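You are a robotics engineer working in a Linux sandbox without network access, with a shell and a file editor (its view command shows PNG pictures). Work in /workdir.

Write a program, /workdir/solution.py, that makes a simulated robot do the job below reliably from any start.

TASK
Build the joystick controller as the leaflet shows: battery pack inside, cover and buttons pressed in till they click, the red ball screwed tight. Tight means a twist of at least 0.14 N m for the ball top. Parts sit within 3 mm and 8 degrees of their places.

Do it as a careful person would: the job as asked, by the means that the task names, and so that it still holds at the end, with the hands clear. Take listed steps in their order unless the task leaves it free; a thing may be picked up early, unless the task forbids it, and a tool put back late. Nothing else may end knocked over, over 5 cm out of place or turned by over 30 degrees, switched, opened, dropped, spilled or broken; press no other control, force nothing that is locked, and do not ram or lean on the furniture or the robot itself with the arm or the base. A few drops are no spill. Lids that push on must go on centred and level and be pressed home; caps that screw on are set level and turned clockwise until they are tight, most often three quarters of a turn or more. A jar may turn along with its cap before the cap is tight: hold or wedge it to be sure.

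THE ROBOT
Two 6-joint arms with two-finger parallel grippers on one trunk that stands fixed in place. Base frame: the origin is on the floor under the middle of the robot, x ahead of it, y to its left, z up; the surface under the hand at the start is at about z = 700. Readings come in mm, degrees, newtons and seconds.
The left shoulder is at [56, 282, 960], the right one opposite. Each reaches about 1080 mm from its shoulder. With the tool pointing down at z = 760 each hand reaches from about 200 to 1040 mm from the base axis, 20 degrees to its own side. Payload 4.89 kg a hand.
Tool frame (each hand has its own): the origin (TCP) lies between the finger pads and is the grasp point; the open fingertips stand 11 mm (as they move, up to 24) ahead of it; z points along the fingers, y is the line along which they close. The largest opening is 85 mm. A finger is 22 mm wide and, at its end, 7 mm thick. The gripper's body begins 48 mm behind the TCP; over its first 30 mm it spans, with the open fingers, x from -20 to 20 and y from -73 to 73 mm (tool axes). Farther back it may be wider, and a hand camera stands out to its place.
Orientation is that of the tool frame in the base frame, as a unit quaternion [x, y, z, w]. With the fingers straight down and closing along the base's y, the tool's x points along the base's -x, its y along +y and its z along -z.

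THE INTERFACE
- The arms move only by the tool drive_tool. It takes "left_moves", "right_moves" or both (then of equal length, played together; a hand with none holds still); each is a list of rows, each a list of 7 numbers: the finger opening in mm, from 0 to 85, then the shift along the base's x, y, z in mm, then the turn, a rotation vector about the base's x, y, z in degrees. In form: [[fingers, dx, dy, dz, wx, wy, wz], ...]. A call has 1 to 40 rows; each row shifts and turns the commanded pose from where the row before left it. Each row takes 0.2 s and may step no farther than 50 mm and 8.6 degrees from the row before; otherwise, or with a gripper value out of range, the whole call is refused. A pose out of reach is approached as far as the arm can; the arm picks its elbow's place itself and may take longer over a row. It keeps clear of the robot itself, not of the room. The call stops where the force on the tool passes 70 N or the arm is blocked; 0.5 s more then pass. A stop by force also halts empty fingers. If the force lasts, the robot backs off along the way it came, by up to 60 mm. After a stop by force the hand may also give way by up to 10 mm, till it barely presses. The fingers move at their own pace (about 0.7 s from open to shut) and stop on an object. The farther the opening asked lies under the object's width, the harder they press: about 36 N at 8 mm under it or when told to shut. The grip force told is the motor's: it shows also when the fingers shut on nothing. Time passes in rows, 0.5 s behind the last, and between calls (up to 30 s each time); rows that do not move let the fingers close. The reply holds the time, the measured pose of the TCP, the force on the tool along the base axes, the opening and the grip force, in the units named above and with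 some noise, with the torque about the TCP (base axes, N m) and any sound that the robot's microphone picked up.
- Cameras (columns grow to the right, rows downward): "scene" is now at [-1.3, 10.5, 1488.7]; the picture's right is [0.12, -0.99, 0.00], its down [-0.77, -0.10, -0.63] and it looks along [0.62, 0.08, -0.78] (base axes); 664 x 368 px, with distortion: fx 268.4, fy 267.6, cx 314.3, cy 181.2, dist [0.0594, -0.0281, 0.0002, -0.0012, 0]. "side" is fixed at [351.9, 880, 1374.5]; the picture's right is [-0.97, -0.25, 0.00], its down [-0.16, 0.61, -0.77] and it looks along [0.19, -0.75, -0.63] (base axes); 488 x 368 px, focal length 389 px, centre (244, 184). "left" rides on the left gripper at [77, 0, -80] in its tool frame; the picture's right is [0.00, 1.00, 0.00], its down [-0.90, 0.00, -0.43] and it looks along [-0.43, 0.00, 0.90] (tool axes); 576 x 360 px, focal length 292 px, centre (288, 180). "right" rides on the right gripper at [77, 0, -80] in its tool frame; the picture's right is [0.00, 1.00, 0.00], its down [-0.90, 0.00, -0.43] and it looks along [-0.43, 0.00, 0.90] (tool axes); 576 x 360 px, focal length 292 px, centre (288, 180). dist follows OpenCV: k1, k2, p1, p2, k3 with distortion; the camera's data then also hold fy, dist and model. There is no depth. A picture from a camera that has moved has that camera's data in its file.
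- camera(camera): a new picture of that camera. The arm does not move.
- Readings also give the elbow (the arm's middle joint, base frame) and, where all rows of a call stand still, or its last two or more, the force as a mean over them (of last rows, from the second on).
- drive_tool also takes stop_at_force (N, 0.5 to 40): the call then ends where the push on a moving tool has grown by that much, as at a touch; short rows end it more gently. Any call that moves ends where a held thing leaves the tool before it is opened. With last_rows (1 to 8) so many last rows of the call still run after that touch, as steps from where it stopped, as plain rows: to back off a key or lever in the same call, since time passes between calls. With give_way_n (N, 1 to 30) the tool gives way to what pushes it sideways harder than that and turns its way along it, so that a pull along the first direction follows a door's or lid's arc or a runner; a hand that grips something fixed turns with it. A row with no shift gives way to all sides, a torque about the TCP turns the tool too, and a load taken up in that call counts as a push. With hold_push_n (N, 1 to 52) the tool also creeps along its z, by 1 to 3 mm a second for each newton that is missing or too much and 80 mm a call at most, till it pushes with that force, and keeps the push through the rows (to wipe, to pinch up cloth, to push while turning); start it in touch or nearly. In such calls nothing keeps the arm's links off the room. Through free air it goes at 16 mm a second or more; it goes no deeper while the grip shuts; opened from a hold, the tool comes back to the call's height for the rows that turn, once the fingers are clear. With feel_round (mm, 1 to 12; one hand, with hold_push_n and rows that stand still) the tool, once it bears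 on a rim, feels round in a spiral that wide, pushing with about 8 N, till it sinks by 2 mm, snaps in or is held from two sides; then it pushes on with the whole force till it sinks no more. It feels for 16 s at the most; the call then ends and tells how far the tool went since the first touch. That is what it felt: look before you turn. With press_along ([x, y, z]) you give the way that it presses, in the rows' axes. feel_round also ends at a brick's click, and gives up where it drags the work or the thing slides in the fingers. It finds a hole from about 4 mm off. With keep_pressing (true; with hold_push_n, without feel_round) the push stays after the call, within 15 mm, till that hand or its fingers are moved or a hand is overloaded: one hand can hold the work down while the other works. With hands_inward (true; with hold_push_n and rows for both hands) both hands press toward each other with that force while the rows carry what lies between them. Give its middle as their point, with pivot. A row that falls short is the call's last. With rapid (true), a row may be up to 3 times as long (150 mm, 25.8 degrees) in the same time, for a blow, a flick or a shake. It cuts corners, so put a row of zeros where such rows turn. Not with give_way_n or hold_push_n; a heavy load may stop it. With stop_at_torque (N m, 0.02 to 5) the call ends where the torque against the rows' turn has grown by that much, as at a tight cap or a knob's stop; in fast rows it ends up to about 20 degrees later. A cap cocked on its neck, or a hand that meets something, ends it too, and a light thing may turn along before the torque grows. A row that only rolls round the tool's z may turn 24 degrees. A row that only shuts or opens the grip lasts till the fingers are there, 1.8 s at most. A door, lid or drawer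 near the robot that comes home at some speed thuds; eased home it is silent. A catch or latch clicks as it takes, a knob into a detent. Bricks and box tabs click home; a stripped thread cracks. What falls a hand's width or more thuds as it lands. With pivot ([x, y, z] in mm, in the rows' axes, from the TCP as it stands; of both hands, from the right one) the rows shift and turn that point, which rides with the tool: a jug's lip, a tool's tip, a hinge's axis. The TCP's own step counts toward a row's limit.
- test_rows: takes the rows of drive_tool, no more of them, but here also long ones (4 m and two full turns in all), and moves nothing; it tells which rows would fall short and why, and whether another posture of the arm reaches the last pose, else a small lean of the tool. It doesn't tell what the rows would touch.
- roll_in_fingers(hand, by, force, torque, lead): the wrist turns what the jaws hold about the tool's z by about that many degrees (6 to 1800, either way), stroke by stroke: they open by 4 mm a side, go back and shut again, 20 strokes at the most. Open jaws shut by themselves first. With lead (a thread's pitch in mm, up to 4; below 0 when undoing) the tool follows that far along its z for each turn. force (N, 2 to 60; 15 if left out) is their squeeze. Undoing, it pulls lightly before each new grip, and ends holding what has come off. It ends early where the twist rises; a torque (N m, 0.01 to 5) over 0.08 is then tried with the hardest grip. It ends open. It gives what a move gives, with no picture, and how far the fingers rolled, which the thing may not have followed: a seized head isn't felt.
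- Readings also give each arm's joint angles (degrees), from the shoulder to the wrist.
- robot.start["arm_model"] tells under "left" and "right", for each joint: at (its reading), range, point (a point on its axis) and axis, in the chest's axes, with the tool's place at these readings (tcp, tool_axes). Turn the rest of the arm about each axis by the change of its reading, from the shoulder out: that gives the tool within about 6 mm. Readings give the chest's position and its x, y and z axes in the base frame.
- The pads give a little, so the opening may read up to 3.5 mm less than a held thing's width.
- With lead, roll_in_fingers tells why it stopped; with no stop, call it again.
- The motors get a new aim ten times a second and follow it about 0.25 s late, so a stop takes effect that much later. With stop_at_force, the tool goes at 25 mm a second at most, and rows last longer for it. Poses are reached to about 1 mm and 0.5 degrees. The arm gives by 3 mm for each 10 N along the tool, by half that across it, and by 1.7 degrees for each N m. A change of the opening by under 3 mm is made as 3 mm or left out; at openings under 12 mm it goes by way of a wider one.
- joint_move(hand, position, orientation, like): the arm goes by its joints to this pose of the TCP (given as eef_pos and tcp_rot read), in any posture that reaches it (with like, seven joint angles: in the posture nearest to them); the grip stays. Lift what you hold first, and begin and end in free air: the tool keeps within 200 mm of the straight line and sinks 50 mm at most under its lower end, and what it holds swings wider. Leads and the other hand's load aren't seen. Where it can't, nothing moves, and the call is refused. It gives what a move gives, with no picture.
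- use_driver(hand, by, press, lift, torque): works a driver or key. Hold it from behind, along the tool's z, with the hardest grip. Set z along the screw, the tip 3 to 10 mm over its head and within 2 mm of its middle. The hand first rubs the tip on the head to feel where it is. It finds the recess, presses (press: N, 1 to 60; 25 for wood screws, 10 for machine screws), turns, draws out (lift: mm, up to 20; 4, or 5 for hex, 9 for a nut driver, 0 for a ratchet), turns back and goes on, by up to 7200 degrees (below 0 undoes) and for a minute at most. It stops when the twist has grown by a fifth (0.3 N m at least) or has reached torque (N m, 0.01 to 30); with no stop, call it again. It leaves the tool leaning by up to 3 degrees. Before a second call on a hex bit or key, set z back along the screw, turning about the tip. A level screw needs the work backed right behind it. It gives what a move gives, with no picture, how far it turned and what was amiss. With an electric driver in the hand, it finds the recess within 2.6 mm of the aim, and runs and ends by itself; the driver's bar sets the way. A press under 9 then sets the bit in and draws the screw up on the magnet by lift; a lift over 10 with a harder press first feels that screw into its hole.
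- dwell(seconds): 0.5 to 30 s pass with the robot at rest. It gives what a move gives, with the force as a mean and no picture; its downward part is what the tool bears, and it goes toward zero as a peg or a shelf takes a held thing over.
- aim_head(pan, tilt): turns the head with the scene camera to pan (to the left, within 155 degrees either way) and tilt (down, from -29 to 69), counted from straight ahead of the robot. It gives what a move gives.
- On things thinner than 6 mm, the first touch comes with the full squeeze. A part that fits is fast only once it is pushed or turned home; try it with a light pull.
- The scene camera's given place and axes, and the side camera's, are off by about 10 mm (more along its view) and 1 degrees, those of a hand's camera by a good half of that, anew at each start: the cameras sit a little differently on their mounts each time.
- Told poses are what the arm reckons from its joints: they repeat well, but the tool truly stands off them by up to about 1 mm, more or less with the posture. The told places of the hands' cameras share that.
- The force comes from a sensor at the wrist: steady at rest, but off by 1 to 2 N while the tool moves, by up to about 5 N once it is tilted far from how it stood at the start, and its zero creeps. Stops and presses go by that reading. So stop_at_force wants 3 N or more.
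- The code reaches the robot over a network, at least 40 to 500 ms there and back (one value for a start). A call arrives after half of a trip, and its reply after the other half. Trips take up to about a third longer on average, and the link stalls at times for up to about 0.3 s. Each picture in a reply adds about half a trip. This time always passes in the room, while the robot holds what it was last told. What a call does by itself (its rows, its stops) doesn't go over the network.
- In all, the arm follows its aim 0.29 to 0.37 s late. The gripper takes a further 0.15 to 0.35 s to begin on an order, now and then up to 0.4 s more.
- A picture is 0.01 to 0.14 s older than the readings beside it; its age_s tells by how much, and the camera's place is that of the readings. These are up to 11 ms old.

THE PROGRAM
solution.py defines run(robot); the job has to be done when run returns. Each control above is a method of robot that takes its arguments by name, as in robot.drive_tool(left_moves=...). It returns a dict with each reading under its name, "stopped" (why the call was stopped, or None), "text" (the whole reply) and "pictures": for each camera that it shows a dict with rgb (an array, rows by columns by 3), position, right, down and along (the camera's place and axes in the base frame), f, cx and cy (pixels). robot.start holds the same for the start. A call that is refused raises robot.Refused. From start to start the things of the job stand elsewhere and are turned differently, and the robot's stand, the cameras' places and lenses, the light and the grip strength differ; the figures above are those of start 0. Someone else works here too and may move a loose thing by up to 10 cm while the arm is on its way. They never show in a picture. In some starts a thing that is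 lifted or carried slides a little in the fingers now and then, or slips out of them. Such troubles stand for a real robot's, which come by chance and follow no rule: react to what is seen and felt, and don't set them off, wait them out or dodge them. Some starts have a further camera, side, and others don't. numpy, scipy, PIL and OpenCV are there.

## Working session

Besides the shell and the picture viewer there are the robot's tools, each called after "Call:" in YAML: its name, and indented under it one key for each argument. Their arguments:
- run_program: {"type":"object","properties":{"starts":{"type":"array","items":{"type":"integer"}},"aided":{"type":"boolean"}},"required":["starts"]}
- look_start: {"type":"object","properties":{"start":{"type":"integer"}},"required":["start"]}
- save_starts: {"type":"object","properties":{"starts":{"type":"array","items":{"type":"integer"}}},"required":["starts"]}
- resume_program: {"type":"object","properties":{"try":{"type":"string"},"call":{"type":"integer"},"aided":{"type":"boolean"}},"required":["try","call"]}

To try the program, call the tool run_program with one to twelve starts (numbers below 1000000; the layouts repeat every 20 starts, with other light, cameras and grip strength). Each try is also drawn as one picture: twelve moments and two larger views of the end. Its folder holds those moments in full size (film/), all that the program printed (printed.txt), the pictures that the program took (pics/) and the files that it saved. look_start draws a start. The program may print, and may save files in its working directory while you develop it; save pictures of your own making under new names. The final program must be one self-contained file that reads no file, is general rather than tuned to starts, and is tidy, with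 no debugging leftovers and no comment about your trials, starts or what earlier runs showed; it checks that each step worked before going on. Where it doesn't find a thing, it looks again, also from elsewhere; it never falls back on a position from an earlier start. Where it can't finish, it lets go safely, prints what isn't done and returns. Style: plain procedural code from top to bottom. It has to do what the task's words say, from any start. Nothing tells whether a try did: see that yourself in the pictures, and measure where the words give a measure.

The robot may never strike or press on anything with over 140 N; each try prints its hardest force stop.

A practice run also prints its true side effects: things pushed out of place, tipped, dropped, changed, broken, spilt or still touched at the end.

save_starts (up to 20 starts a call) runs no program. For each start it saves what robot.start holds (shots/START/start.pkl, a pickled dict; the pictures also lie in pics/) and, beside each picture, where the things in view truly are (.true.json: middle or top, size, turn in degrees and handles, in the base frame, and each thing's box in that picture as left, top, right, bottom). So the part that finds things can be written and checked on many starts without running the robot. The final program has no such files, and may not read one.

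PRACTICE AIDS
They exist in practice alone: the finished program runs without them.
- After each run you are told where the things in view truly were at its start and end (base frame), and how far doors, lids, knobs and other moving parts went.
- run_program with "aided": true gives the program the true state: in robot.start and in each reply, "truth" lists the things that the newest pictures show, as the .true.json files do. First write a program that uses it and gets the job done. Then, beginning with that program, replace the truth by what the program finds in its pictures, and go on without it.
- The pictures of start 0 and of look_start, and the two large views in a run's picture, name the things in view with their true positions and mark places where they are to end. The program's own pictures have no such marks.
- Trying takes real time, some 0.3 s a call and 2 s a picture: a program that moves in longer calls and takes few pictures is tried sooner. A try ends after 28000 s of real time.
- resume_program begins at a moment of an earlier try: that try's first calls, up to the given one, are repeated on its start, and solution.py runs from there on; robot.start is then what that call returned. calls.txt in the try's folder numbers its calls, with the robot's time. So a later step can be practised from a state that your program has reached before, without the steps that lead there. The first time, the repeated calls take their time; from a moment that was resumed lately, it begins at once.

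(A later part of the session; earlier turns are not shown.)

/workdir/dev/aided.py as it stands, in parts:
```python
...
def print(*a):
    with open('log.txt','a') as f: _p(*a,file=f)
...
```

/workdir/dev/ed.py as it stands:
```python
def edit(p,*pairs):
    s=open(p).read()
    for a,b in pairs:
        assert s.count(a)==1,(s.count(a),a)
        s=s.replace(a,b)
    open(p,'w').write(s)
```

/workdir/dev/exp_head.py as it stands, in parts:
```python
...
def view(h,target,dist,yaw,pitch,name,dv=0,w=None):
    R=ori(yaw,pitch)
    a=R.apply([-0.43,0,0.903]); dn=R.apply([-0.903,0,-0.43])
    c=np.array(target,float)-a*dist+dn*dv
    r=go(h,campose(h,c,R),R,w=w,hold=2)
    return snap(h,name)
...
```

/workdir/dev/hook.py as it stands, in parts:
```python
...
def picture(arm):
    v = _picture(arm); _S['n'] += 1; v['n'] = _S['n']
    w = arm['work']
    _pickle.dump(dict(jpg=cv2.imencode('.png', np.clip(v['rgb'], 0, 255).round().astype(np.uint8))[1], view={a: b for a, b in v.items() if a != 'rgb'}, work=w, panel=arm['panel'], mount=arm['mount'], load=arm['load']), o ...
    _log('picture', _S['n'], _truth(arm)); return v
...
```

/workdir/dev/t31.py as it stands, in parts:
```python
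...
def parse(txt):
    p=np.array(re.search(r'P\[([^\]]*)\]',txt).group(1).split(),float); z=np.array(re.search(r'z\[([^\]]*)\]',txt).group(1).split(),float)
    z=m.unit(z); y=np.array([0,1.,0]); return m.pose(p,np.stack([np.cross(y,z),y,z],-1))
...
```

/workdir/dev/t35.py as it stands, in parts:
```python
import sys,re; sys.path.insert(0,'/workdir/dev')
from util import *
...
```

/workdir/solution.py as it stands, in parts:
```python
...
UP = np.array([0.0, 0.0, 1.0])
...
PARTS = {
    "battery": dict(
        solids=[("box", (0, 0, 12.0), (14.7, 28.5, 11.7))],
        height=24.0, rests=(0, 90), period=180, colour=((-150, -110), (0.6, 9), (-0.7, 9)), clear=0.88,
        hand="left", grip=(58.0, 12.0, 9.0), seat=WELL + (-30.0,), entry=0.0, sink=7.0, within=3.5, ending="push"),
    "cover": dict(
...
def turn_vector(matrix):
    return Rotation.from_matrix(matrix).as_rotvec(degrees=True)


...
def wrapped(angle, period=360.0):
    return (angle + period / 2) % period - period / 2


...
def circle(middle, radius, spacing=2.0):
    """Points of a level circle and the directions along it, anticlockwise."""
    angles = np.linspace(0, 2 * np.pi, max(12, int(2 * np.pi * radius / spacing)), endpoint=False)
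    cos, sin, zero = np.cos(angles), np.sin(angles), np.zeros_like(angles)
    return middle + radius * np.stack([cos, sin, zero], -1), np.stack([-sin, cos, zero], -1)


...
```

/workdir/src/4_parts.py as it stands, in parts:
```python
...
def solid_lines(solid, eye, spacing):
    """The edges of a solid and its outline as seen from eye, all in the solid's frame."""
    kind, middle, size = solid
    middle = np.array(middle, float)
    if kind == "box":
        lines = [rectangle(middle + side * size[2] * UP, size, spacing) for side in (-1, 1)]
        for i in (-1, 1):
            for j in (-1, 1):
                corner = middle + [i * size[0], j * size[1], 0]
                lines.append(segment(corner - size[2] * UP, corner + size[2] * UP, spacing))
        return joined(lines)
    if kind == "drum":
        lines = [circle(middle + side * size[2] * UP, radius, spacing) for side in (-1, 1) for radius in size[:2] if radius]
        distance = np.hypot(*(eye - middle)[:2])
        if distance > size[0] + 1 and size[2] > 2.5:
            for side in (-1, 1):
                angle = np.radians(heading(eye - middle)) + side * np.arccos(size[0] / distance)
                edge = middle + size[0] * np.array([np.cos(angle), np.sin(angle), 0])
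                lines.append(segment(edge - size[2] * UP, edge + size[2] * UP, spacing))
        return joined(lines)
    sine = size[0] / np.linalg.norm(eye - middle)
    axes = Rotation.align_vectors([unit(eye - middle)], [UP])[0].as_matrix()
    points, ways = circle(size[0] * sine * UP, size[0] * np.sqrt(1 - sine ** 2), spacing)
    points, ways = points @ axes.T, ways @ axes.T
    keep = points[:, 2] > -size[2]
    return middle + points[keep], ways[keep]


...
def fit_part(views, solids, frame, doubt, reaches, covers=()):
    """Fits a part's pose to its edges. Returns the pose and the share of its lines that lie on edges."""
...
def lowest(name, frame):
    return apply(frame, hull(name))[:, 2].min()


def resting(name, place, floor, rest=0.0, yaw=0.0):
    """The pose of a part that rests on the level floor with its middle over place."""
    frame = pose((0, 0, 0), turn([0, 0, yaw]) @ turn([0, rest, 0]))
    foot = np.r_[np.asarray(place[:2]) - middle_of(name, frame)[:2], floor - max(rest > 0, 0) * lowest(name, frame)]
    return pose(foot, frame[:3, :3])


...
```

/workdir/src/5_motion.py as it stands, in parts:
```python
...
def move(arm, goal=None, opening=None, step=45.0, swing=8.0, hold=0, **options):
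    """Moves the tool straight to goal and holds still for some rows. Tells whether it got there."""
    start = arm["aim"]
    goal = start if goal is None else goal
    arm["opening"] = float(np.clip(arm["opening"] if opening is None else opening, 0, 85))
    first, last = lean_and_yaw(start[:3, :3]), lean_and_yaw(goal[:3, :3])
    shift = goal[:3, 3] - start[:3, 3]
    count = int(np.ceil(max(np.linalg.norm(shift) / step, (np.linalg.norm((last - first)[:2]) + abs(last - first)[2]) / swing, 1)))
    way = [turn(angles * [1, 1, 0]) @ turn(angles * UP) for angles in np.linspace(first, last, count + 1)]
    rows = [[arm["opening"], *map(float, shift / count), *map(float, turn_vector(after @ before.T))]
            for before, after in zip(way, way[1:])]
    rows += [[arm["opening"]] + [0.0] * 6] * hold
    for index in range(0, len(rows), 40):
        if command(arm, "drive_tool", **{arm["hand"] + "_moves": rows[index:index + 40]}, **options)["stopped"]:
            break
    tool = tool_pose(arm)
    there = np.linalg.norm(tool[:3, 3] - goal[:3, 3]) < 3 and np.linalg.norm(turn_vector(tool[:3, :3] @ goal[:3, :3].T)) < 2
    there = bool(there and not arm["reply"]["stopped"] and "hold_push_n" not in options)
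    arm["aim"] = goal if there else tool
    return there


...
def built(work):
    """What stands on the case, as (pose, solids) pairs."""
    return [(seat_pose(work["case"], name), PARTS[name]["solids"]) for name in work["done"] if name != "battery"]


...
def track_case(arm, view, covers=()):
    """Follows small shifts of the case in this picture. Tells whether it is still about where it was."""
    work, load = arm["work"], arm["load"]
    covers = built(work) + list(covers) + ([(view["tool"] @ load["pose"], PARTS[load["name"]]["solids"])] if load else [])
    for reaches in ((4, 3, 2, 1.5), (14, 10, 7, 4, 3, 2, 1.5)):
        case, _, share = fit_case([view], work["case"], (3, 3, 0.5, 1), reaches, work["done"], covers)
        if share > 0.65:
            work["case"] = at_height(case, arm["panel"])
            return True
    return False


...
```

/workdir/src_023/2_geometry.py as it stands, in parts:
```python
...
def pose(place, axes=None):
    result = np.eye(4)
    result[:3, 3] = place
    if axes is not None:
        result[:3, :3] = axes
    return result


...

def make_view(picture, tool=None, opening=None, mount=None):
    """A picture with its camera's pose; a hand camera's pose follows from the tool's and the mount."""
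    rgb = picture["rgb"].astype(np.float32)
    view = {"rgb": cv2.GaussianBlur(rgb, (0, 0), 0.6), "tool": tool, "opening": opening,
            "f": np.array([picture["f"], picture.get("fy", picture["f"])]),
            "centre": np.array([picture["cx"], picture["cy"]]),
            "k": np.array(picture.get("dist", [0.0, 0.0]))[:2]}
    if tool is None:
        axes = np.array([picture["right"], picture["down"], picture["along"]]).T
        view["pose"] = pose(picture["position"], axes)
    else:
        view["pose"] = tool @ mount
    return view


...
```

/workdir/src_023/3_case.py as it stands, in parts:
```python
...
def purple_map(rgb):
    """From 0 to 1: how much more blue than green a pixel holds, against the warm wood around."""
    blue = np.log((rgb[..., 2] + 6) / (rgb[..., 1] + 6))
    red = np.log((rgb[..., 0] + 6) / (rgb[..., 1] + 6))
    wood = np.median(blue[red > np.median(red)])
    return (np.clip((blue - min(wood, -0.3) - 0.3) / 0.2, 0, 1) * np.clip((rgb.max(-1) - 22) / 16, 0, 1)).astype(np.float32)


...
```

```bash
cd /workdir && cat -n src/6_*.py | sed -n 301,600p
```

```text
   301	def check_grip(arm, view):
   302	    """Corrects the held part's pose in the tool frame where this picture shows that it has slid or swung."""
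   303	    load = arm["load"]
   304	    part = PARTS[load["name"]]
   305	    local = dict(view, pose=inverse(view["tool"]) @ view["pose"], tool=np.eye(4))
   306	    grasp = pose(part["grip"][1] * UP)
   307	    solids = [(kind, middle - grasp[:3, 3], size) for kind, middle, size in part["solids"]]
   308	    before = load["pose"] @ grasp
   309	    results = []
   310	    for swings, doubt in ((0.0,), 0.01), ((0.0, -14.0, 14.0), 0.01 if load["name"] == "ball" else 4.0):
   311	        best = (before, 0.3)
   312	        for guess in [(0, 0, slide, 0, swing, 0) for swing in swings for slide in (0, 3, 6, 9, 12, -3)]:
   313	            now, share = fit_part([local], solids, nudged(before, guess), (0.2, 0.1, 3, 0.01, doubt, 0.01),
   314	                                  (6, 4, 3, 2, 1.5))
   315	            if share > best[1] + 0.04:
   316	                best = (now, share)
   317	            if best[1] > 0.85 * part["clear"]:
   318	                break
   319	        results.append(best)
   320	    (slid, slid_share), (swung, swung_share) = results
   321	    slide = slid[2, 3] - before[2, 3]
   322	    if swung_share > slid_share + 0.12 and abs(turn_vector(swung[:3, :3] @ before[:3, :3].T)[1]) > 7:
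   323	        load["pose"] = swung @ inverse(grasp)
   324	    elif slide > 1.0 or slide < -2.5:
   325	        load["pose"] = raised(load["pose"], slide)
   326	
   327	
   328	def put_down(arm, rest=0.0, yaw=None):
   329	    """Sets the held part down on the free table in front of the case, in this rest pose, and lets go."""
   330	    work, name, to_tool = arm["work"], arm["load"]["name"], inverse(arm["load"]["pose"])
   331	    others = [frame[:2, 3] for frame in loose_parts(work, name).values()]
   332	    places = [apply(work["case"], (-CASE_HALF[0] - 120, y, 0))[:2] for y in (0, -70, 70)]
   333	    place = max(places, key=lambda place: min([np.linalg.norm(place - other) for other in others] + [130.0]))
   334	    yaw = heading(load_pose(arm)[:3, 1]) - 90 if yaw is None else yaw
   335	    goal = resting(name, place, arm["panel"] - CASE_HEIGHT, rest, yaw)
   336	    if carry(arm, raised(goal, CASE_HEIGHT + 22)) and shift_load(arm, raised(goal, 25) @ to_tool, step=20.0):
   337	        move(arm, raised(goal, -3) @ to_tool, step=1.5, stop_at_force=3)
   338	        let_go(arm, 15.0, hold=2)
   339	        move(arm, nudged(arm["aim"], np.r_[-30 * arm["aim"][:3, 2] + 15 * UP, 0, 0, 0]), step=15.0)
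   340	        rise(arm, 110)
   341	
   342	
   343	def turn_over(arm, name, frame, view):
   344	    """Brings a fallen part a step nearer to standing upright.
   345	
   346	    First it is laid down in the open, its top to the side away from the arm. There the hand takes it
   347	    leaning one way, leans far over the other way and sets it down."""
   348	    work, away = arm["work"], -90 * SIDE[arm["hand"]]
   349	    rest = nearest_rest(name, frame)
   350	    period = yaw_period(name, rest)
   351	    askew = wrapped(heading(frame[:3, 1]) - 90 - away, period) if period else 0.0
   352	    work["mishap"] = True
   353	    if in_the_open(work["case"], middle_of(name, frame)) and abs(askew) < 25:
   354	        frame = resting(name, middle_of(name, frame), lowest(name, frame), rest, away + askew)
   355	        swing = min(rest, FARTHEST_SWING)
   356	        axes = tool_axes(askew - away, swing - FARTHEST_LEAN)
   357	        if take(arm, name, frame, view, axes, grip_for(name, frame)[0] + 15):
   358	            put_down(arm, rest - swing, away)
   359	    elif take(arm, name, frame, view, *choose_grip(arm, name, frame)[:2]):
   360	        yaw = heading(load_pose(arm)[:3, 1]) - 90
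   361	        put_down(arm, rest, yaw + wrapped(away - yaw, period) if period else yaw)
   362	
   363	
   364	# ---------------------------------------------------------------- fitting a part
   365	
   366	def over_seat(arm, height):
   367	    """The held part's pose, upright, with its foot this far over its entry."""
   368	    name, case = arm["load"]["name"], arm["work"]["case"]
   369	    part, ahead = PARTS[name], heading(case[:3, 0])
   370	    yaw = heading((arm["aim"] @ arm["load"]["pose"])[:3, 1]) - 90
   371	    if name != "washer":
   372	        yaw += wrapped(ahead, 180) - lean_and_yaw(arm["aim"][:3, :3])[2]
   373	    if part["period"]:
   374	        yaw += wrapped(ahead - yaw, 180)
   375	    return pose(apply(case, part["seat"][:2] + (part["entry"] + height,)), turn([0, 0, yaw]))
   376	
   377	
   378	def depth_reached(arm):
   379	    return arm["panel"] + PARTS[arm["load"]["name"]]["entry"] - load_pose(arm)[2, 3]
   380	
   381	
   382	def lead_in(arm):
   383	    """Leads the held part into its hole or onto the shaft. Tells whether it went in; if not, the hand is empty."""
   384	    load = arm["load"]
   385	    part = PARTS[load["name"]]
   386	    for _ in range(4):
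   387	        if not carry(arm, over_seat(arm, 14.0 if part["entry"] else 22.0)):
   388	            return False
   389	        view = picture(arm)
   390	        check_grip(arm, view)
   391	        if not track_case(arm, view):
   392	            refind_case(arm)
   393	            continue
   394	        goal = over_seat(arm, 3.0)
   395	        if np.linalg.norm((goal - load_pose(arm))[:2, 3]) > 6:
   396	            continue
   397	        if settle(arm, goal @ inverse(load["pose"]), load["pose"][:3, 3], step=5.0):
   398	            move(arm, raised(arm["aim"], -3.0 - part["sink"]), step=1.5, stop_at_force=4)
   399	            if -1.5 < depth_reached(arm) < part["within"] and holding(arm):
   400	                move(arm, hold=4, hold_push_n=5, feel_round=2.5)
   401	        if not still_held(arm):
   402	            return False
   403	        if depth_reached(arm) > part["within"]:
   404	            return True
   405	        rise(arm, max(depth_reached(arm), 0) + 14, step=8.0)
   406	    put_down(arm)
   407	    return False
   408	
   409	
   410	def bring(arm, name):
   411	    """Finds the part, takes it and leads it in, or else does one step to get at it. Tells whether it is in."""
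   412	    work = arm["work"]
   413	    frame, view = find_part(arm, name)
   414	    axes, opening, neighbour = choose_grip(arm, name, frame)
   415	    if neighbour and not work["failed at"][neighbour]:
   416	        frame, view = find_part(arm, neighbour)
   417	        if take(arm, neighbour, frame, view, *choose_grip(arm, neighbour, frame)[:2]):
   418	            put_down(arm, nearest_rest(neighbour, frame))
   419	    elif len(failures(work, name, frame)) % 3 == 2 and name != "washer" \
   420	            and not in_the_open(work["case"], middle_of(name, frame)):
   421	        if fish_out(arm, name, frame, axes):
   422	            put_down(arm, nearest_rest(name, frame))
   423	    elif not upright(frame):
   424	        turn_over(arm, name, frame, view)
   425	    elif take(arm, name, frame, view, axes, opening) and lead_in(arm):
   426	        if PARTS[name]["ending"] != "screw":
   427	            let_go(arm)
   428	            rise(arm, 30 + 25 * (name == "washer"), step=15.0)
   429	        return True
   430	    return False
   431	
   432	
   433	def press_home(arm, name, snaps_before):
   434	    """Presses on the part's middle with shut fingers. Tells whether it went home, with a click if it has one."""
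   435	    part, clicks = PARTS[name], PARTS[name]["ending"] == "click"
   436	    home = pose(apply(seat_pose(arm["work"]["case"], name), (part["height"] + fingertip(0)) * UP),
   437	                tool_axes(lean_and_yaw(arm["aim"][:3, :3])[2]))
   438	    travel(arm, raised(home, 22), 0.0)
   439	    move(arm, raised(home, -3), step=2.0, stop_at_force=4)
   440	    if tool_pose(arm)[2, 3] > home[2, 3] + 4:
   441	        move(arm, hold=4, hold_push_n=8)
   442	    is_home = False
   443	    if -2.5 < tool_pose(arm)[2, 3] - home[2, 3] < 4:
   444	        for force in (15, 25, 35, 45, 52) if clicks else (8, 20):
   445	            move(arm, hold=4, hold_push_n=force)
   446	            proud = abs(tool_pose(arm)[2, 3] - home[2, 3])
   447	            is_home = arm["snaps"] > snaps_before or (force > 50 and proud < 0.7) if clicks else proud < 1.5
   448	            if is_home:
   449	                break
   450	    rise(arm, 45, step=20.0)
   451	    return is_home
   452	
   453	
   454	def ball_grip(arm, height, yaw):
   455	    """The tool's pose around the ball where it stands on the thread, this far over its seat."""
   456	    ball = seat_pose(arm["work"]["case"], "ball", height)
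   457	    return grip_pose("ball", ball, tool_axes(wrapped(heading(ball[:3, 0]), 180) + yaw), ball[2, 3])
   458	
   459	
   460	def screw_down(arm, height):
   461	    """Rolls the ball down the thread; an empty hand takes it at this height first. Tells whether it got seated."""
   462	    if arm["load"] is None:
   463	        travel(arm, ball_grip(arm, height + 35, 0), 50.0)
   464	        if not move(arm, ball_grip(arm, height, 0), step=3.0, hold=1, stop_at_force=5):
   465	            return False
   466	        move(arm, opening=25.0, hold=2)
   467	    arm["work"]["parts"]["ball"], arm["load"] = seat_pose(arm["work"]["case"], "ball"), None
   468	    if abs(reading(arm, "width") - PARTS["ball"]["grip"][0]) > 3.5:
   469	        return False
   470	    move(arm, hold=3, hold_push_n=5)
   471	    for _ in range(6):
   472	        command(arm, "roll_in_fingers", hand=arm["hand"], by=720, force=20, torque=0.2, lead=1.0)
   473	        arm["aim"], arm["opening"] = tool_pose(arm), reading(arm, "width")
   474	        if arm["reply"]["stopped"]:
   475	            break
   476	    return stopped_by(arm, "twist")
   477	
   478	
   479	def tighten(arm):
   480	    """Turns the seated ball with the hardest grip till the wrist feels a firm twist, and a little more."""
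   481	    for twist in TWISTS:
   482	        grip = ball_grip(arm, 0.0, 25)
   483	        grip[:2, 3] = tool_pose(arm)[:2, 3]
   484	        move(arm, opening=50.0)
   485	        move(arm, grip, hold=1)
   486	        move(arm, opening=0.0, hold=2)
   487	        move(arm, nudged(grip, (0, 0, 0, 0, 0, -50)), swing=1.5, stop_at_torque=twist)
   488	        if stopped_by(arm, "torque"):
   489	            move(arm, nudged(arm["aim"], (0, 0, 0, 0, 0, -8)), swing=2.0)
   490	            return True
   491	    return False
   492	
   493	
   494	def sits(arm, name):
   495	    """How far above its seat the part stands, or None if a look doesn't show it there."""
   496	    part, work = PARTS[name], arm["work"]
   497	    for _ in range(2):
   498	        seat = seat_pose(work["case"], name)
   499	        top = max(part["height"], part["entry"] - part["seat"][2])
   500	        travel(arm, pose(apply(seat, (top + 65) * UP), TOOL_DOWN), 60.0)
   501	        view = picture(arm)
   502	        if track_case(arm, view, [(seat, part["solids"])]):
   503	            break
   504	        refind_case(arm)
   505	    covers = [(work["case"], CASE_SOLIDS[1:] * (name in ("sleeve", "washer")))] + built(work)
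   506	    body = (raised(work["case"], -8.5 if name == "battery" else -1.0), CASE_SOLIDS[:1])
   507	    best, best_share = None, 0.45
   508	    for height in (0.0, 4.0, 8.0):
   509	        seat = seat_pose(work["case"], name, height)
   510	        frame, share = fit_part([view], part["solids"], seat, (0.3, 0.3, 3, 1, 1, 0.01), (4, 3, 2, 1.5), covers + [body])
   511	        if share > best_share and frame[2, 2] > np.cos(np.radians(8)) and colour_fill(view, name, frame, covers) > 0.2:
   512	            best, best_share = frame[2, 3] - seat[2, 3] + height, share + 0.05
   513	    return best
   514	
   515	
   516	def fasten(arm, name, height, snaps_before):
   517	    """Presses or screws the part home, as it needs. Tells whether it is home."""
   518	    ending = PARTS[name]["ending"]
   519	    if ending in ("push", "click"):
   520	        return press_home(arm, name, snaps_before)
   521	    if ending == "screw":
   522	        tight = screw_down(arm, height) and tighten(arm)
   523	        move(arm, opening=55.0, hold=1)
   524	        rise(arm, 45, step=15.0)
   525	        if not tight:
   526	            return False
   527	    height = sits(arm, name)
   528	    return height is not None and height < 2.5
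   529	
   530	
   531	def fit_in(arm, name):
   532	    """Brings one part to its seat and fastens it, over again where a step fails."""
   533	    work, snaps_before, attempts = arm["work"], arm["snaps"], 0
   534	    for _ in range(16):
   535	        at_seat = name in work["handled"] and over_case(work["case"], work["parts"][name][:3, 3])
   536	        height = sits(arm, name) if at_seat and attempts < 3 else None
   537	        if height is None:
   538	            snaps_before, attempts = arm["snaps"], 0
   539	            if not bring(arm, name):
   540	                continue
   541	        if fasten(arm, name, height, snaps_before):
   542	            work["done"].append(name)
   543	            return
   544	        attempts += 1
   545	    raise GiveUp("the %s would not go in" % name)
   546	
   547	
   548	def leave_safely(arm):
   549	    """Sets down what the hand still holds, where it was taken from, and parks the arm."""
   550	    if holding(arm):
   551	        origin = arm["work"]["parts"][arm["load"]["name"]] @ inverse(arm["load"]["pose"])
   552	        rise(arm, max(arm["panel"] + 130 - tool_pose(arm)[2, 3], 0))
   553	        move(arm, at_height(origin, arm["aim"][2, 3]), step=25.0, stop_at_force=10)
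   554	        move(arm, at_height(arm["aim"], origin[2, 3] - 3), step=5.0, stop_at_force=4)
   555	        let_go(arm)
   556	    park(arm)
   557	
   558	
   559	def run(robot):
   560	    work = {"case": None, "parts": {}, "done": [], "handled": set(), "mishap": False,
   561	            "failed at": {name: [] for name in PARTS}}
   562	    arms = {hand: new_arm(robot, hand, work) for hand in SIDE}
   563	    arm = arms["right"]
   564	    try:
   565	        for hand in SIDE:
   566	            park(arms[hand])
   567	        work["case"] = scan_for_case(arm)
   568	        calibrate(arm)
   569	        for name, part in PARTS.items():
   570	            if part["hand"] != arm["hand"]:
   571	                park(arm)
   572	                arm = arms[part["hand"]]
   573	                work["case"] = at_height(work["case"], arm["panel"])
   574	                if arm["table"] is None:
   575	                    calibrate(arm)
   576	            fit_in(arm, name)
   577	        print("The controller is built.")
   578	    except (GiveUp, robot.Refused, ValueError, cv2.error) as trouble:
   579	        missing = ", ".join(name for name in PARTS if name not in work["done"])
   580	        print("Not done: %s. Still to fit: %s." % (trouble, missing))
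   581	    leave_safely(arm)
```

```bash
cd /workdir && cat dev/ed.py && cat > /tmp/e1.py <<'EOF'
import sys; sys.path.insert(0,'/workdir/dev')
from ed import edit
edit('src/3_case.py',
 ("""    return (np.clip((blue - min(wood, -0.3) - 0.3) / 0.2, 0, 1) * np.clip((rgb.max(-1) - 22) / 16, 0, 1)).astype(np.float32)
""","""    lit = np.clip((rgb.max(-1) - 22) / 16, 0, 1)
    return (np.clip((blue - min(wood, -0.3) - 0.3) / 0.2, 0, 1) * lit).astype(np.float32)
"""))
edit('src/4_parts.py',
 ("""        lines = [circle(middle + side * size[2] * UP, radius, spacing) for side in (-1, 1) for radius in size[:2] if radius]
""","""        lines = [circle(middle + side * size[2] * UP, radius, spacing)
                 for side in (-1, 1) for radius in size[:2] if radius]
"""),
 ("""    misses = (np.abs(wrapped(hue - np.mean(hues))) - np.ptp(hues) / 2) / hue_ramp, \\
        np.maximum((saturations[0] - saturation) / (0.08 + 0.4 * saturations[0]), (saturation - saturations[1]) / 0.15), \\
        np.maximum(brightnesses[0] - brightness, brightness - brightnesses[1]) / 0.5
""","""    misses = [(np.abs(wrapped(hue - np.mean(hues))) - np.ptp(hues) / 2) / hue_ramp,
              np.maximum((saturations[0] - saturation) / (0.08 + 0.4 * saturations[0]),
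                         (saturation - saturations[1]) / 0.15),
              np.maximum(brightnesses[0] - brightness, brightness - brightnesses[1]) / 0.5]
"""),
 ("""floor - max(rest > 0, 0) * lowest(name, frame)]""", """floor - (rest > 0) * lowest(name, frame)]"""))
edit('src/5_motion.py',
 ("""    count = int(np.ceil(max(np.linalg.norm(shift) / step, (np.linalg.norm((last - first)[:2]) + abs(last - first)[2]) / swing, 1)))
""","""    turning = np.linalg.norm((last - first)[:2]) + abs(last - first)[2]
    count = int(np.ceil(max(np.linalg.norm(shift) / step, turning / swing, 1)))
"""),
 ("""    there = np.linalg.norm(tool[:3, 3] - goal[:3, 3]) < 3 and np.linalg.norm(turn_vector(tool[:3, :3] @ goal[:3, :3].T)) < 2
    there = bool(there and not arm["reply"]["stopped"] and "hold_push_n" not in options)
""","""    off = np.linalg.norm(tool[:3, 3] - goal[:3, 3])
    askew = np.linalg.norm(turn_vector(tool[:3, :3] @ goal[:3, :3].T))
    there = bool(off < 3 and askew < 2 and not arm["reply"]["stopped"] and "hold_push_n" not in options)
"""),
 ("""    covers = built(work) + list(covers) + ([(view["tool"] @ load["pose"], PARTS[load["name"]]["solids"])] if load else [])
""","""    covers = built(work) + list(covers)
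    if load:
        covers.append((view["tool"] @ load["pose"], PARTS[load["name"]]["solids"]))
"""))
edit('src/6_steps.py',
 ("""        frame, share = fit_part([view], part["solids"], seat, (0.3, 0.3, 3, 1, 1, 0.01), (4, 3, 2, 1.5), covers + [body])
""","""        frame, share = fit_part([view], part["solids"], seat, (0.3, 0.3, 3, 1, 1, 0.01), (4, 3, 2, 1.5),
                                covers + [body])
"""))
EOF
python3 /tmp/e1.py; awk 'length>120 {print FILENAME": "FNR": "length}' src/*.py; dev/build.sh
cat > dev/unused.py <<'EOF'
import ast,sys,builtins,collections
src=open('/workdir/solution.py').read(); t=ast.parse(src)
loads=collections.Counter(n.id for n in ast.walk(t) if isinstance(n,ast.Name) and isinstance(n.ctx,ast.Load))
top=set()
for n in t.body:
    if isinstance(n,(ast.FunctionDef,ast.ClassDef)): top.add(n.name)
    else:
        for m in ast.walk(n):
            if isinstance(m,ast.Name) and isinstance(m.ctx,ast.Store): top.add(m.id)
            if isinstance(m,ast.alias): top.add((m.asname or m.name))
print('unused top:',[x for x in top if not loads[x]])
for f in [n for n in t.body if isinstance(n,ast.FunctionDef)]:
    st=set(a.arg for m in ast.walk(f) if isinstance(m,ast.arguments) for a in m.args+([m.kwarg] if m.kwarg else [])+([m.vararg] if m.vararg else []))|set(m.id for m in ast.walk(f) if isinstance(m,ast.Name) and isinstance(m.ctx,ast.Store))|set(m.name for m in ast.walk(f) if isinstance(m,ast.FunctionDef) and m is not f)|set(m.name for m in ast.walk(f) if isinstance(m,ast.ExceptHandler) and m.name)
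    ld=set(m.id for m in ast.walk(f) if isinstance(m,ast.Name) and isinstance(m.ctx,ast.Load))
    un=[x for x in st-ld if x!='_']
    und=[x for x in ld-st-top if not hasattr(builtins,x)]
    sh=[x for x in st&top]
    if un or und or sh: print(f.name,'unused',un,'undefined',und,'shadows',sh)
EOF
python3 dev/unused.py; cat dev/plan4.py dev/plan2.py; cat dev/trouble.py | head -80
```

```text
def edit(p,*pairs):
    s=open(p).read()
    for a,b in pairs:
        assert s.count(a)==1,(s.count(a),a)
        s=s.replace(a,b)
    open(p,'w').write(s)
1456 solution.py
unused top: ['run']
make_view unused [] undefined [] shadows ['picture']

ONLY = list(PARTS)
PLAN = {}
SLIDES = {}
_fit_in4 = fit_in
def fit_in(arm, name):
    if name == 'battery':
        x, y = arm['work']['case'][:2, 3]
        if x < 615: SLIDES.update(dict.fromkeys(PARTS, 4.0))
        elif x < 665: PLAN.update(cover=(0.3, 63, 90), white=(0.05, 0, 0), red=(0.6, 0, 0), green=(0.15, 30, 0), blue=(0.8, 0, 0), teal=(0.3, 0, 0), washer=(0.05, 0, 0))
        else: PLAN.update(battery=(0.7, 0, 0), pink=(0.0, 0, 0), yellow=(0.05, 50, 0), orange=(0.55, 0, 0), sleeve=(0.6, 0, 0), ball=(0.0, 0, 0))
    _fit_in4(arm, name)
_lift = lift
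def lift(arm):
    d = SLIDES.pop(arm['load']['name'], 0)
    if d:
        _log('INDUCED slide %.1f' % d); w = arm['opening']
        move(arm, opening=arm['load']['width'] + 5, hold=1); move(arm, raised(arm['aim'], d), hold=1); move(arm, opening=w, hold=2)
    return _lift(arm)

ONLY = ['battery', 'cover', 'sleeve', 'washer', 'ball']
PLAN = dict(battery=(0.1, 60, 0), cover=(0.1, 62, 0), sleeve=(0.3, 40, 90), washer=(0.2, 0, 0))


# ---- dev: induced drops.  PLAN[name] = (fraction of the way, lean before release, yaw)
import random as _random
_move = move
def move(arm, goal=None, opening=None, **k):
    load = arm['load']
    if load and goal is not None and load['name'] in PLAN and np.linalg.norm((goal - arm['aim'])[:2, 3]) > 100:
        f, lean, yaw = PLAN.pop(load['name'])
        _log('INDUCED drop %.2f lean %d' % (f, lean))
        was, start = arm['opening'], arm['aim']
        def at(f): return pose(start[:3, 3] + f * (goal - start)[:3, 3], start[:3, :3])
        if lean:
            g = raised(at(f), 8); g[:3, :3] = turn([-SIDE[arm['hand']] * lean, 0, 0]) @ turn([0, 0, yaw]) @ g[:3, :3]
            _move(arm, g, step=25.0); _move(arm, opening=load['width'] + 10, hold=2); _move(arm, raised(at(f), 8), opening=was, hold=1)
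        else:
            d = (goal - start)[:3, 3]; n = max(int(np.linalg.norm(d) / 25), 3); m = int(round(f * n))
            rows = [[was, *map(float, d / n), 0, 0, 0]] * max(m - 2, 0) + [[load['width'] + 8, *map(float, d / n * (f > 0)), 0, 0, 0]] * 3
            command(arm, 'drive_tool', **{arm['hand'] + '_moves': rows}); arm['aim'] = tool_pose(arm)
            _move(arm, opening=was, hold=2)
        return False
    return _move(arm, goal, opening, **k)
_fit_in2 = fit_in
def fit_in(arm, name):
    if name in ONLY:
        try: _fit_in2(arm, name)
        except GiveUp as e:
            _log('GIVEUP', e); print('GIVEUP', e); _S.setdefault('skip', set()).add(name)
            if holding(arm): leave_safely(arm)
    else: _S.setdefault('skip', set()).add(name)
```

```bash
cd /workdir && cat > /tmp/e2.py <<'EOF'
import sys; sys.path.insert(0,'/workdir/dev')
from ed import edit
edit('src/2_geometry.py',
 ("def make_view(picture, tool=None","def make_view(taken, tool=None"),
 ('''    rgb = picture["rgb"].astype(np.float32)''','''    rgb = taken["rgb"].astype(np.float32)'''),
 ('''np.array([picture["f"], picture.get("fy", picture["f"])]),''','''np.array([taken["f"], taken.get("fy", taken["f"])]),'''),
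 ('''np.array([picture["cx"], picture["cy"]]),''','''np.array([taken["cx"], taken["cy"]]),'''),
 ('''np.array(picture.get("dist", [0.0, 0.0]))[:2]}''','''np.array(taken.get("dist", [0.0, 0.0]))[:2]}'''),
 ('''np.array([picture["right"], picture["down"], picture["along"]]).T''','''np.array([taken["right"], taken["down"], taken["along"]]).T'''),
 ('''pose(picture["position"], axes)''','''pose(taken["position"], axes)'''))
EOF
python3 /tmp/e2.py; dev/build.sh; python3 dev/unused.py; ls -d runs/024* runs/020*; grep -l GIVEUP runs/024*/log.txt; cat dev/hook.py; dev/build.sh dev/hook.py dev/plan4.py dev/trouble.py
```

```text
1456 solution.py
unused top: ['run']
runs/020_start10
runs/020_start14
runs/020_start3
runs/024_start4
runs/024_start5
runs/024_start9
runs/024_start4/log.txt


# ---- dev instrumentation
import time as _time, pickle as _pickle, traceback as _tb
np.set_printoptions(suppress=True, precision=2, linewidth=200)
_S = {'n': 0, 'depth': 0}
def _log(*a):
    with open('log.txt', 'a') as f: print(' ' * _S['depth'], *a, file=f)
def _fmt(x):
    if isinstance(x, np.ndarray) and x.shape == (4, 4): return 'P%s z%s y%.1f' % (x[:3, 3].round(1), x[:3, 2].round(2), heading(x[:3, 1]) - 90)
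    if isinstance(x, np.ndarray) and x.shape == (3, 3): return 'R%s' % lean_and_yaw(x).round(0)
    if isinstance(x, np.ndarray): return str(x) if x.size < 5 else 'arr'
    if isinstance(x, dict): return '' if 'robot' in x else 'view%s' % x.get('n', '') if 'rgb' in x else 'dict'
    if isinstance(x, (tuple, list)): return '(' + ', '.join(_fmt(i) for i in x[:4]) + ')'
    if isinstance(x, (float, np.floating)): return '%.2f' % x
    return str(x)
def _wrap(name, quiet=False):
    f = globals()[name]
    def g(*a, **k):
        if not quiet: _log('>', name, *[_fmt(x) for x in a if not isinstance(x, list)]); _S['depth'] += 1
        try: r = f(*a, **k)
        finally: _S['depth'] -= not quiet
        _log('<', name, *([_fmt(x) for x in a if isinstance(x, str)] if quiet else []), '=', _fmt(r)); return r
    globals()[name] = g
for _n in 'calibrate find_part take fish_out put_down turn_over lead_in press_home sits screw_down tighten fit_in refind_case scan_for_case'.split(): _wrap(_n)
for _n in 'survey choose_grip refit track_case'.split(): _wrap(_n, True)
_check_grip = check_grip
def check_grip(arm, view):
    b = arm['load']['pose']; _check_grip(arm, view); _log('< check_grip', arm['load']['name'], _fmt(b), 'CHANGED ' + _fmt(arm['load']['pose']) if np.abs(b - arm['load']['pose']).max() > 0 else '')
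_still_held = still_held
def still_held(arm):
    if not holding(arm): _log('> lose', _fmt(load_pose(arm)))
    return _still_held(arm)
_fit_case = fit_case
def fit_case(*a, **k):
    r = _fit_case(*a, **k); _log('  case', _fmt(r[0]), 'share %.2f' % r[2]); return r
_command = command
def command(arm, control, **k):
    r = _command(arm, control, **k); h = arm['hand']
    extra = [l for l in r['text'].split('\n') if not l.startswith(('t:', 'left_', 'right_', 'chest', 'head pan', 'left joints', 'right joints')) and 'changed by as much' not in l]
    rows = k.get(h + '_moves')
    if control != 'dwell': _log('.', control[:5], h[0], rows and (rows[0][0], np.sum(rows, 0)[1:].round(1)), {a: b for a, b in k.items() if 'moves' not in a} or '', 'at', r[h + '_eef_pos'], 'F', r[h + '_wrist_force'], 'w', r[h + '_width'], 't', r['t'], *extra)
    return r
_NAMES = {'battery': 'battery pack', 'cover': 'battery cover', 'sleeve': 'sleeve', 'washer': 'washer', 'ball': 'ball top'}
def _truth(arm):
    name = next((n for n in PARTS if n not in arm['work']['done'] and n not in _S.get('skip', ())), None)
    return name and [(t['centre'], t['yaw'], t['tilt']) for t in _S.get('truth') or [] if _NAMES.get(name, name + ' arcade') in t['name']] or ''
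_picture = picture
def picture(arm):
    v = _picture(arm); _S['n'] += 1; v['n'] = _S['n']
    w = arm['work']
    _pickle.dump(dict(jpg=cv2.imencode('.png', np.clip(v['rgb'], 0, 255).round().astype(np.uint8))[1], view={a: b for a, b in v.items() if a != 'rgb'}, work=w, panel=arm['panel'], mount=arm['mount'], load=arm['load']), open('v%03d.pkl' % _S['n'], 'wb'))
    _log('picture', _S['n'], _truth(arm)); return v
_run = run
def run(robot):
    t = _time.process_time()
    class R:
        def __getattr__(self, n): return getattr(robot0, n)
        def camera(self, **k):
            r = robot0.camera(**k); _S['truth'] = r.get('truth'); return r
    robot0, robot = robot, R()
    try: _run(robot)
    except Exception: _log(_tb.format_exc()); print(_tb.format_exc()[-700:])
    print('cpu %.0f s, pictures %d' % (_time.process_time() - t, _S['n']))
1569 solution.py
```

Call:
run_program:
  starts: [4,9]
  aided: true

```text
start 4: the program ran to its end; ended at 2537 s after 1280 calls; force stops 0; side effects: none; picture: runs/025_start4/film.png
truly, at the start (base frame, mm): battery pack middle [690.0, 325.0, 717.0], turned -90.0 degrees; lever sleeve middle [585.0, 365.0, 721.0], turned -90.0 degrees; dust washer middle [585.0, 285.0, 714.0], turned -90.0 degrees; red arcade button middle [642.0, -232.0, 721.0], turned -177.0 degrees; yellow arcade button middle [782.0, -304.0, 721.0], turned -177.0 degrees; green arcade button middle [710.0, -228.0, 721.0], turned -177.0 degrees; blue arcade button middle [714.0, -308.0, 721.0], turned -177.0 degrees; orange arcade button middle [646.0, -312.0, 721.0], turned -177.0 degrees; teal arcade button middle [574.0, -236.0, 721.0], turned -177.0 degrees; small white arcade button middle [578.0, -316.0, 721.0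], turned -177.0 degrees; small pink arcade button middle [778.0, -225.0, 721.0], turned -177.0 degrees; battery cover middle [770.0, 325.0, 714.0], turned -90.0 degrees; ball top middle [637.0, 325.0, 721.0], turned -180.0 degrees; joystick controller case middle [690.0, 50.0, 748.0], turned -90.0 degrees; lever parts tray middle [675.0, 325.0, 708.0], turned -90.0 degrees; button tray middle [678.0, -270.0, 706.0], turned -87.0 degrees
truly, at the end (base frame, mm): battery pack middle [758.0, 122.0, 735.0], turned 90.0 degrees; lever sleeve middle [665.0, 129.0, 769.0], turned 46.0 degrees; dust washer middle [664.0, 129.0, 754.0], turned -90.0 degrees; red arcade button middle [692.0, 39.0, 747.0], turned -170.0 degrees; yellow arcade button middle [702.0, -5.0, 747.0], turned 116.0 degrees; green arcade button middle [692.0, -49.0, 747.0], turned -176.0 degrees; blue arcade button middle [638.0, 39.0, 747.0], turned -175.0 degrees; orange arcade button middle [648.0, -5.0, 747.0], turned -79.0 degrees; teal arcade button middle [638.0, -49.0, 747.0], turned -176.0 degrees; small white arcade button middle [758.0, 6.0, 747.0], turned -174.0 degrees; small pink arcade button middle [758.0, -44.0, 747.0], turned -64.0 degrees; battery cover middle [757.0, 121.0, 758.0], turned -90.0 degrees; ball top middle [664.0, 129.0, 802.0], turned 82.0 degrees; lever parts tray middle [675.0, 325.0, 708.0], turned -90.0 degrees; button tray middle [678.0, -271.0, 706.0], turned -87.0 degrees
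The controller is built.
cpu 84 s, pictures 212

start 9: the program ran to its end; ended at 2369 s after 1551 calls; force stops 0; side effects: none; picture: runs/025_start9/film.png
truly, at the start (base frame, mm): battery pack middle [643.0, 294.0, 717.0], turned -90.0 degrees; lever sleeve middle [538.0, 334.0, 721.0], turned -90.0 degrees; dust washer middle [538.0, 254.0, 714.0], turned -90.0 degrees; red arcade button middle [591.0, -235.0, 721.0], turned -180.0 degrees; yellow arcade button middle [727.0, -315.0, 721.0], turned -180.0 degrees; green arcade button middle [659.0, -235.0, 721.0], turned 180.0 degrees; blue arcade button middle [659.0, -315.0, 721.0], turned 180.0 degrees; orange arcade button middle [591.0, -315.0, 721.0], turned -180.0 degrees; teal arcade button middle [523.0, -235.0, 721.0], turned -180.0 degrees; small white arcade button middle [523.0, -315.0, 721.0], turned 180.0 degrees; small pink arcade button middle [727.0, -235.0, 721.0], turned 180.0 degrees; battery cover middle [723.0, 294.0, 714.0], turned -90.0 degrees; ball top middle [590.0, 294.0, 721.0], turned 180.0 degrees; button tray middle [625.0, -275.0, 706.0], turned -90.0 degrees; lever parts tray middle [628.0, 294.0, 708.0], turned -90.0 degrees; joystick controller case middle [640.0, 0.0, 748.0], turned -90.0 degrees
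truly, at the end (base frame, mm): battery pack middle [708.0, 70.0, 735.0], turned -89.0 degrees; lever sleeve middle [615.0, 77.0, 769.0], turned -90.0 degrees; dust washer middle [564.0, 219.0, 711.0], turned -31.0 degrees; red arcade button middle [642.0, -12.0, 747.0], turned -10.0 degrees; yellow arcade button middle [652.0, -56.0, 747.0], turned 179.0 degrees; green arcade button middle [642.0, -100.0, 747.0], turned 179.0 degrees; blue arcade button middle [588.0, -12.0, 747.0], turned -117.0 degrees; orange arcade button middle [598.0, -56.0, 747.0], turned 180.0 degrees; teal arcade button middle [588.0, -100.0, 747.0], turned 154.0 degrees; small white arcade button middle [708.0, -45.0, 747.0], turned 49.0 degrees; small pink arcade button middle [708.0, -95.0, 747.0], turned 180.0 degrees; battery cover middle [708.0, 70.0, 758.0], turned 90.0 degrees; ball top middle [615.0, 78.0, 802.0], turned 122.0 degrees; lever parts tray middle [628.0, 294.0, 708.0], turned -90.0 degrees; button tray middle [625.0, -275.0, 706.0], turned -90.0 degrees; game chip middle [810.0, 510.0, 703.0], turned 90.0 degrees
GIVEUP the washer is not to be found
The controller is built.
cpu 138 s, pictures 347
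```

```bash
cd /workdir; cat dev/sec.sh; dev/sec.sh 025_start9 washer 'INDUCED|find_part|survey|picture|take|GIVEUP|lose' 120 170
```

```text
#!/bin/bash
# sec.sh run name [grep pattern] [max lines]
sed -n "/> fit_in  $2/,/< fit_in/p" runs/$1/log.txt | sed -n '/INDUCED/,$p' | grep -E "${3:-picture|survey|refit|choose|take|lose|GIVE}" | sed 's/ \+/ /g; s/\.0,/,/g; s/\.0\]/]/g' | awk '/picture/{if(p)print p; p=$0; next} /survey|refit/{sub(/< (survey|refit) [a-z]+ =/,""); print p $0; p=""; next} {if(p)print p; p=""; print}' | cut -c1-${5:-170} | head -${4:-30}
 INDUCED drop 0.05 lean 0
 > lose P[570.3 178. 809.8] z[0.01 0. 1. ] y-89.8
 > find_part washer
 picture 266 [([560, 219, 711], -37, 165)]  (0.90, P[559.9 218.2 710.8] z[ 0. -0. 1.] y-0.0)
 < find_part = (P[559.9 218.2 710.8] z[ 0. -0. 1.] y-0, view266)
 > take washer P[559.9 218.2 710.8] z[ 0. -0. 1.] y-0.0 view266 R[ 0. -0. -90.] 54.00
 picture 267 [([560, 219, 711], -37, 165)]
 < take = False
 > find_part washer
 picture 268 [([560, 219, 711], -37, 165)]  (0.71, P[560.4 218.1 709.9] z[ 0. -0. 1.] y-0.0)
 < find_part = (P[560.4 218.1 709.9] z[ 0. -0. 1.] y-0, view268)
 > take washer P[560.4 218.1 709.9] z[ 0. -0. 1.] y-0.0 view268 R[0. 0. 0.] 54.00
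 picture 269 [([560, 219, 711], -37, 165)]
 < take = False
 > find_part washer
 picture 270 [([560, 219, 711], -37, 165)]  (0.62, P[560.2 218.1 710. ] z[-0. -0. 1.] y-0.0)
 < find_part = (P[560.2 218.1 710. ] z[-0. -0. 1.] y-0, view270)
 > take washer P[560.2 218.1 710. ] z[-0. -0. 1.] y-0.0 view270 R[ 0. 0. 31.] 54.00
 picture 271 [([560, 219, 711], -37, 165)]
 < take = False
 > find_part washer
 picture 272 [([560, 219, 711], -37, 165)]  (0.45, P[560.2 218.2 709.5] z[-0. -0. 1.] y-0.0)
 < find_part = (P[560.2 218.2 709.5] z[-0. -0. 1.] y-0, view272)
 > take washer P[560.2 218.2 709.5] z[-0. -0. 1.] y-0.0 view272 R[ 0. -0. -30.] 54.00
 picture 273 [([560, 219, 711], -37, 165)]
 < take = False
 > find_part washer
 picture 274 [([560, 219, 711], -37, 165)]  (0.27, P[560.8 218.3 709.4] z[-0. -0. 1.] y-0.0)
 picture 275 [([560, 219, 711], -37, 165)]  (0.32, P[560.9 217.7 708.4] z[-0. -0. 1.] y-0.0)
 picture 276 [([560, 219, 711], -37, 165)]  (0.32, P[560.4 218. 710.2] z[-0. -0. 1.] y-0.0)
 picture 277 [([560, 219, 711], -37, 165)]  (0.18, P[561.9 217.7 707.8] z[-0. -0. 1.] y-0.0)
 picture 278 [([560, 219, 711], -37, 165)]  (0.30, P[560.5 218. 709.9] z[-0. -0. 1.] y-0.0)
 picture 279 [([560, 219, 711], -37, 165)]  (0.00, None)
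 picture 280 [([560, 219, 711], -37, 165)]  (0.36, P[561. 218.9 706.3] z[-0. -0. 1.] y-0.0)
 picture 281 [([560, 219, 711], -37, 165)]  (0.30, P[560.7 218.2 709.6] z[-0. -0. 1.] y-0.0)
 picture 282 [([560, 219, 711], -37, 165)]  (0.18, P[563.7 218.2 706.5] z[ 0. -0. 1.] y-0.0)
 picture 283 [([560, 219, 711], -37, 165)]  (0.32, P[561. 218.1 709.5] z[-0. -0. 1.] y-0.0)
 picture 284 [([560, 219, 711], -37, 165)]  (0.00, None)
 < find_part = (P[561. 218.1 709.5] z[-0. -0. 1.] y-0, view283)
 > take washer P[561. 218.1 709.5] z[-0. -0. 1.] y-0.0 view283 R[ 0. 0. 61.] 54.00
 picture 285 [([560, 219, 711], -37, 165)]
 < take = False
 > find_part washer
 picture 286 [([560, 219, 711], -37, 165)]  (0.13, P[560.6 218.1 710. ] z[-0. -0. 1.] y-0.0)
 picture 287 [([560, 219, 711], -37, 165)]  (0.15, P[561.6 218.1 707.6] z[-0. -0. 1.] y-0.0)
 picture 288 [([560, 219, 711], -37, 165)]  (0.14, P[560.6 218.4 709.9] z[-0. -0. 1.] y-0.0)
 picture 289 [([560, 219, 711], -37, 165)]  (0.02, P[562.8 217.9 707.1] z[ 0. -0. 1.] y-0.0)
 picture 290 [([560, 219, 711], -37, 165)]  (0.16, P[560.5 218.5 709.3] z[-0. -0. 1.] y-0.0)
 picture 291 [([560, 219, 711], -37, 165)]  (0.00, None)
 picture 292 [([560, 219, 711], -37, 165)]  (0.25, P[561.1 218.3 708.8] z[-0. -0. 1.] y-0.0)
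 picture 293 [([560, 219, 711], -37, 165)]  (0.15, P[560.7 218.1 709.7] z[-0. -0. 1.] y-0.0)
 picture 294 [([560, 219, 711], -37, 165)]  (0.48, P[563.9 155.9 707.3] z[-0. 0. 1.] y-0.0)
 picture 295 [([560, 219, 711], -37, 165)]  (0.20, P[560.5 218.5 709.8] z[-0. -0. 1.] y-0.0)
 picture 296 [([560, 219, 711], -37, 165)]  (0.00, None)
 < find_part = (P[560.5 218.5 709.8] z[-0. -0. 1.] y-0, view295)
 > take washer P[560.5 218.5 709.8] z[-0. -0. 1.] y-0.0 view295 R[ 0. -0. -60.] 54.00
 picture 297 [([560, 219, 711], -37, 165)]
 < take = False
 > find_part washer
 picture 298 [([561, 219, 711], -37, 165)]  (0.01, P[560.8 218.2 710.2] z[-0. -0. 1.] y-0.0)
 picture 299 [([561, 219, 711], -37, 165)]  (0.46, P[720.5 142.8 706.2] z[-0. 0. 1.] y-0.0)
 picture 300 [([561, 219, 711], -37, 165)]  (0.00, None)
 picture 301 [([561, 219, 711], -37, 165)]  (-0.16, P[563.2 218.3 707. ] z[ 0. -0. 1.] y-0.0)
 picture 302 [([561, 219, 711], -37, 165)]  (-0.01, P[560.7 218.5 710. ] z[-0. -0. 1.] y-0.0)
 picture 303 [([561, 219, 711], -37, 165)]  (0.00, None)
 picture 304 [([561, 219, 711], -37, 165)]  (0.05, P[561. 218.8 706.4] z[-0. -0. 1.] y-0.0)
 picture 305 [([561, 219, 711], -37, 165)]  (0.02, P[561. 218.5 710.1] z[-0. -0. 1.] y-0.0)
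 picture 306 [([561, 219, 711], -37, 165)]  (0.52, P[627.8 154. 705.4] z[ 0. -0. 1.] y-0.0)
 picture 307 [([561, 219, 711], -37, 165)]  (0.07, P[560.7 218.5 711. ] z[ 0. -0. 1.] y-0.0)
 picture 308 [([561, 219, 711], -37, 165)]  (0.00, None)
 picture 309 [([561, 219, 711], -37, 165)]  (-0.11, P[561.7 213.6 705.3] z[ 0. -0. 1.] y0.0)
 picture 310 [([561, 219, 711], -37, 165)]  (-0.00, P[560.8 218.2 710.5] z[-0. -0. 1.] y-0.0)
 picture 311 [([561, 219, 711], -37, 165)]  (-0.05, P[560.2 219.5 707.6] z[ 0. -0. 1.] y-0.0)
 picture 312 [([561, 219, 711], -37, 165)]  (-0.03, P[561.1 218.3 709.6] z[-0. -0. 1.] y-0.0)
 picture 313 [([561, 219, 711], -37, 165)]  (0.00, None)
 picture 314 [([561, 219, 711], -37, 165)]  (0.00, None)
 picture 315 [([561, 219, 711], -37, 165)]  (0.00, None)
 picture 316 [([561, 219, 711], -37, 165)]  (0.00, None)
 picture 317 [([561, 219, 711], -37, 165)]  (0.00, None)
 picture 318 [([561, 219, 711], -37, 165)]  (0.00, None)
 < find_part = (P[560.7 218.5 711. ] z[ 0. -0. 1.] y-0, view307)
 > take washer P[560.7 218.5 711. ] z[ 0. -0. 1.] y-0.0 view307 R[ 0. -0. -90.] 54.00
 picture 319 [([561, 219, 711], -37, 165)]
 picture 320 [([561, 219, 711], -37, 165)]
 < take = False
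 > find_part washer
 picture 321 [([564, 219, 711], -31, 167)]  (-0.11, P[564.6 217.7 709.6] z[-0. -0. 1.] y-0.0)
 picture 322 [([564, 219, 711], -31, 167)]  (-0.12, P[565.3 218. 706.5] z[ 0. -0. 1.] y-0.0)
 picture 323 [([564, 219, 711], -31, 167)]  (-0.15, P[564.5 217.6 709. ] z[-0. -0. 1.] y-0.0)
 picture 324 [([564, 219, 711], -31, 167)]  (-0.23, P[566.7 217.7 706.1] z[ 0. -0. 1.] y-0.0)
 picture 325 [([564, 219, 711], -31, 167)]  (-0.10, P[564.4 217.8 709.8] z[-0. -0. 1.] y-0.0)
 picture 326 [([564, 219, 711], -31, 167)]  (0.00, None)
 picture 327 [([564, 219, 711], -31, 167)]  (-0.07, P[564.3 218.7 706.4] z[ 0. -0. 1.] y-0.0)
 picture 328 [([564, 219, 711], -31, 167)]  (-0.17, P[564.6 217.9 709.6] z[-0. -0. 1.] y-0.0)
 picture 329 [([564, 219, 711], -31, 167)]  (0.48, P[564.8 155.6 706.8] z[-0. 0. 1.] y-0.0)
 picture 330 [([564, 219, 711], -31, 167)]  (-0.11, P[564.6 218.7 708.4] z[ 0. -0. 1.] y-0.0)
 picture 331 [([564, 219, 711], -31, 167)]  (0.00, None)
 picture 332 [([564, 219, 711], -31, 167)]  (-0.22, P[566.1 213.9 705.4] z[ 0. -0. 1.] y-0.0)
 picture 333 [([564, 219, 711], -31, 167)]  (-0.10, P[564.7 217.9 709.3] z[-0. -0. 1.] y-0.0)
 picture 334 [([564, 219, 711], -31, 167)]  (-0.20, P[563.8 219.4 707.6] z[ 0. -0. 1.] y-0.0)
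 picture 335 [([564, 219, 711], -31, 167)]  (-0.16, P[564.7 217.9 709.4] z[-0. -0. 1.] y-0.0)
 picture 336 [([564, 219, 711], -31, 167)]  (0.00, None)
 picture 337 [([564, 219, 711], -31, 167)]  (0.46, P[580.1 -86. 753.5] z[0. 0. 1.] y-0.0)
 picture 338 [([564, 219, 711], -31, 167)]  (0.00, None)
 picture 339 [([564, 219, 711], -31, 167)]  (0.00, None)
 picture 340 [([564, 219, 711], -31, 167)]  (0.00, None)
 picture 341 [([564, 219, 711], -31, 167)]  (0.00, None)
 picture 342 [([564, 219, 711], -31, 167)]  (0.00, None)
 GIVEUP the washer is not to be found
 > find_part ball
 picture 343 [([590, 294, 721], 180, 0)]  (0.99, P[591.4 294. 701.4] z[0. 0. 1.] y0.0)
 < find_part = (P[591.4 294. 701.4] z[0. 0. 1.] y0, view343)
 > take ball P[591.4 294. 701.4] z[0. 0. 1.] y0.0 view343 R[0. 0. 0.] 49.00
 picture 344 [([590, 294, 721], 180, 0)]
 picture 345 [([590, 294, 721], 180, 0)]
 < take = True
 picture 346 [([614, 77, 828], 180, 1)]
```

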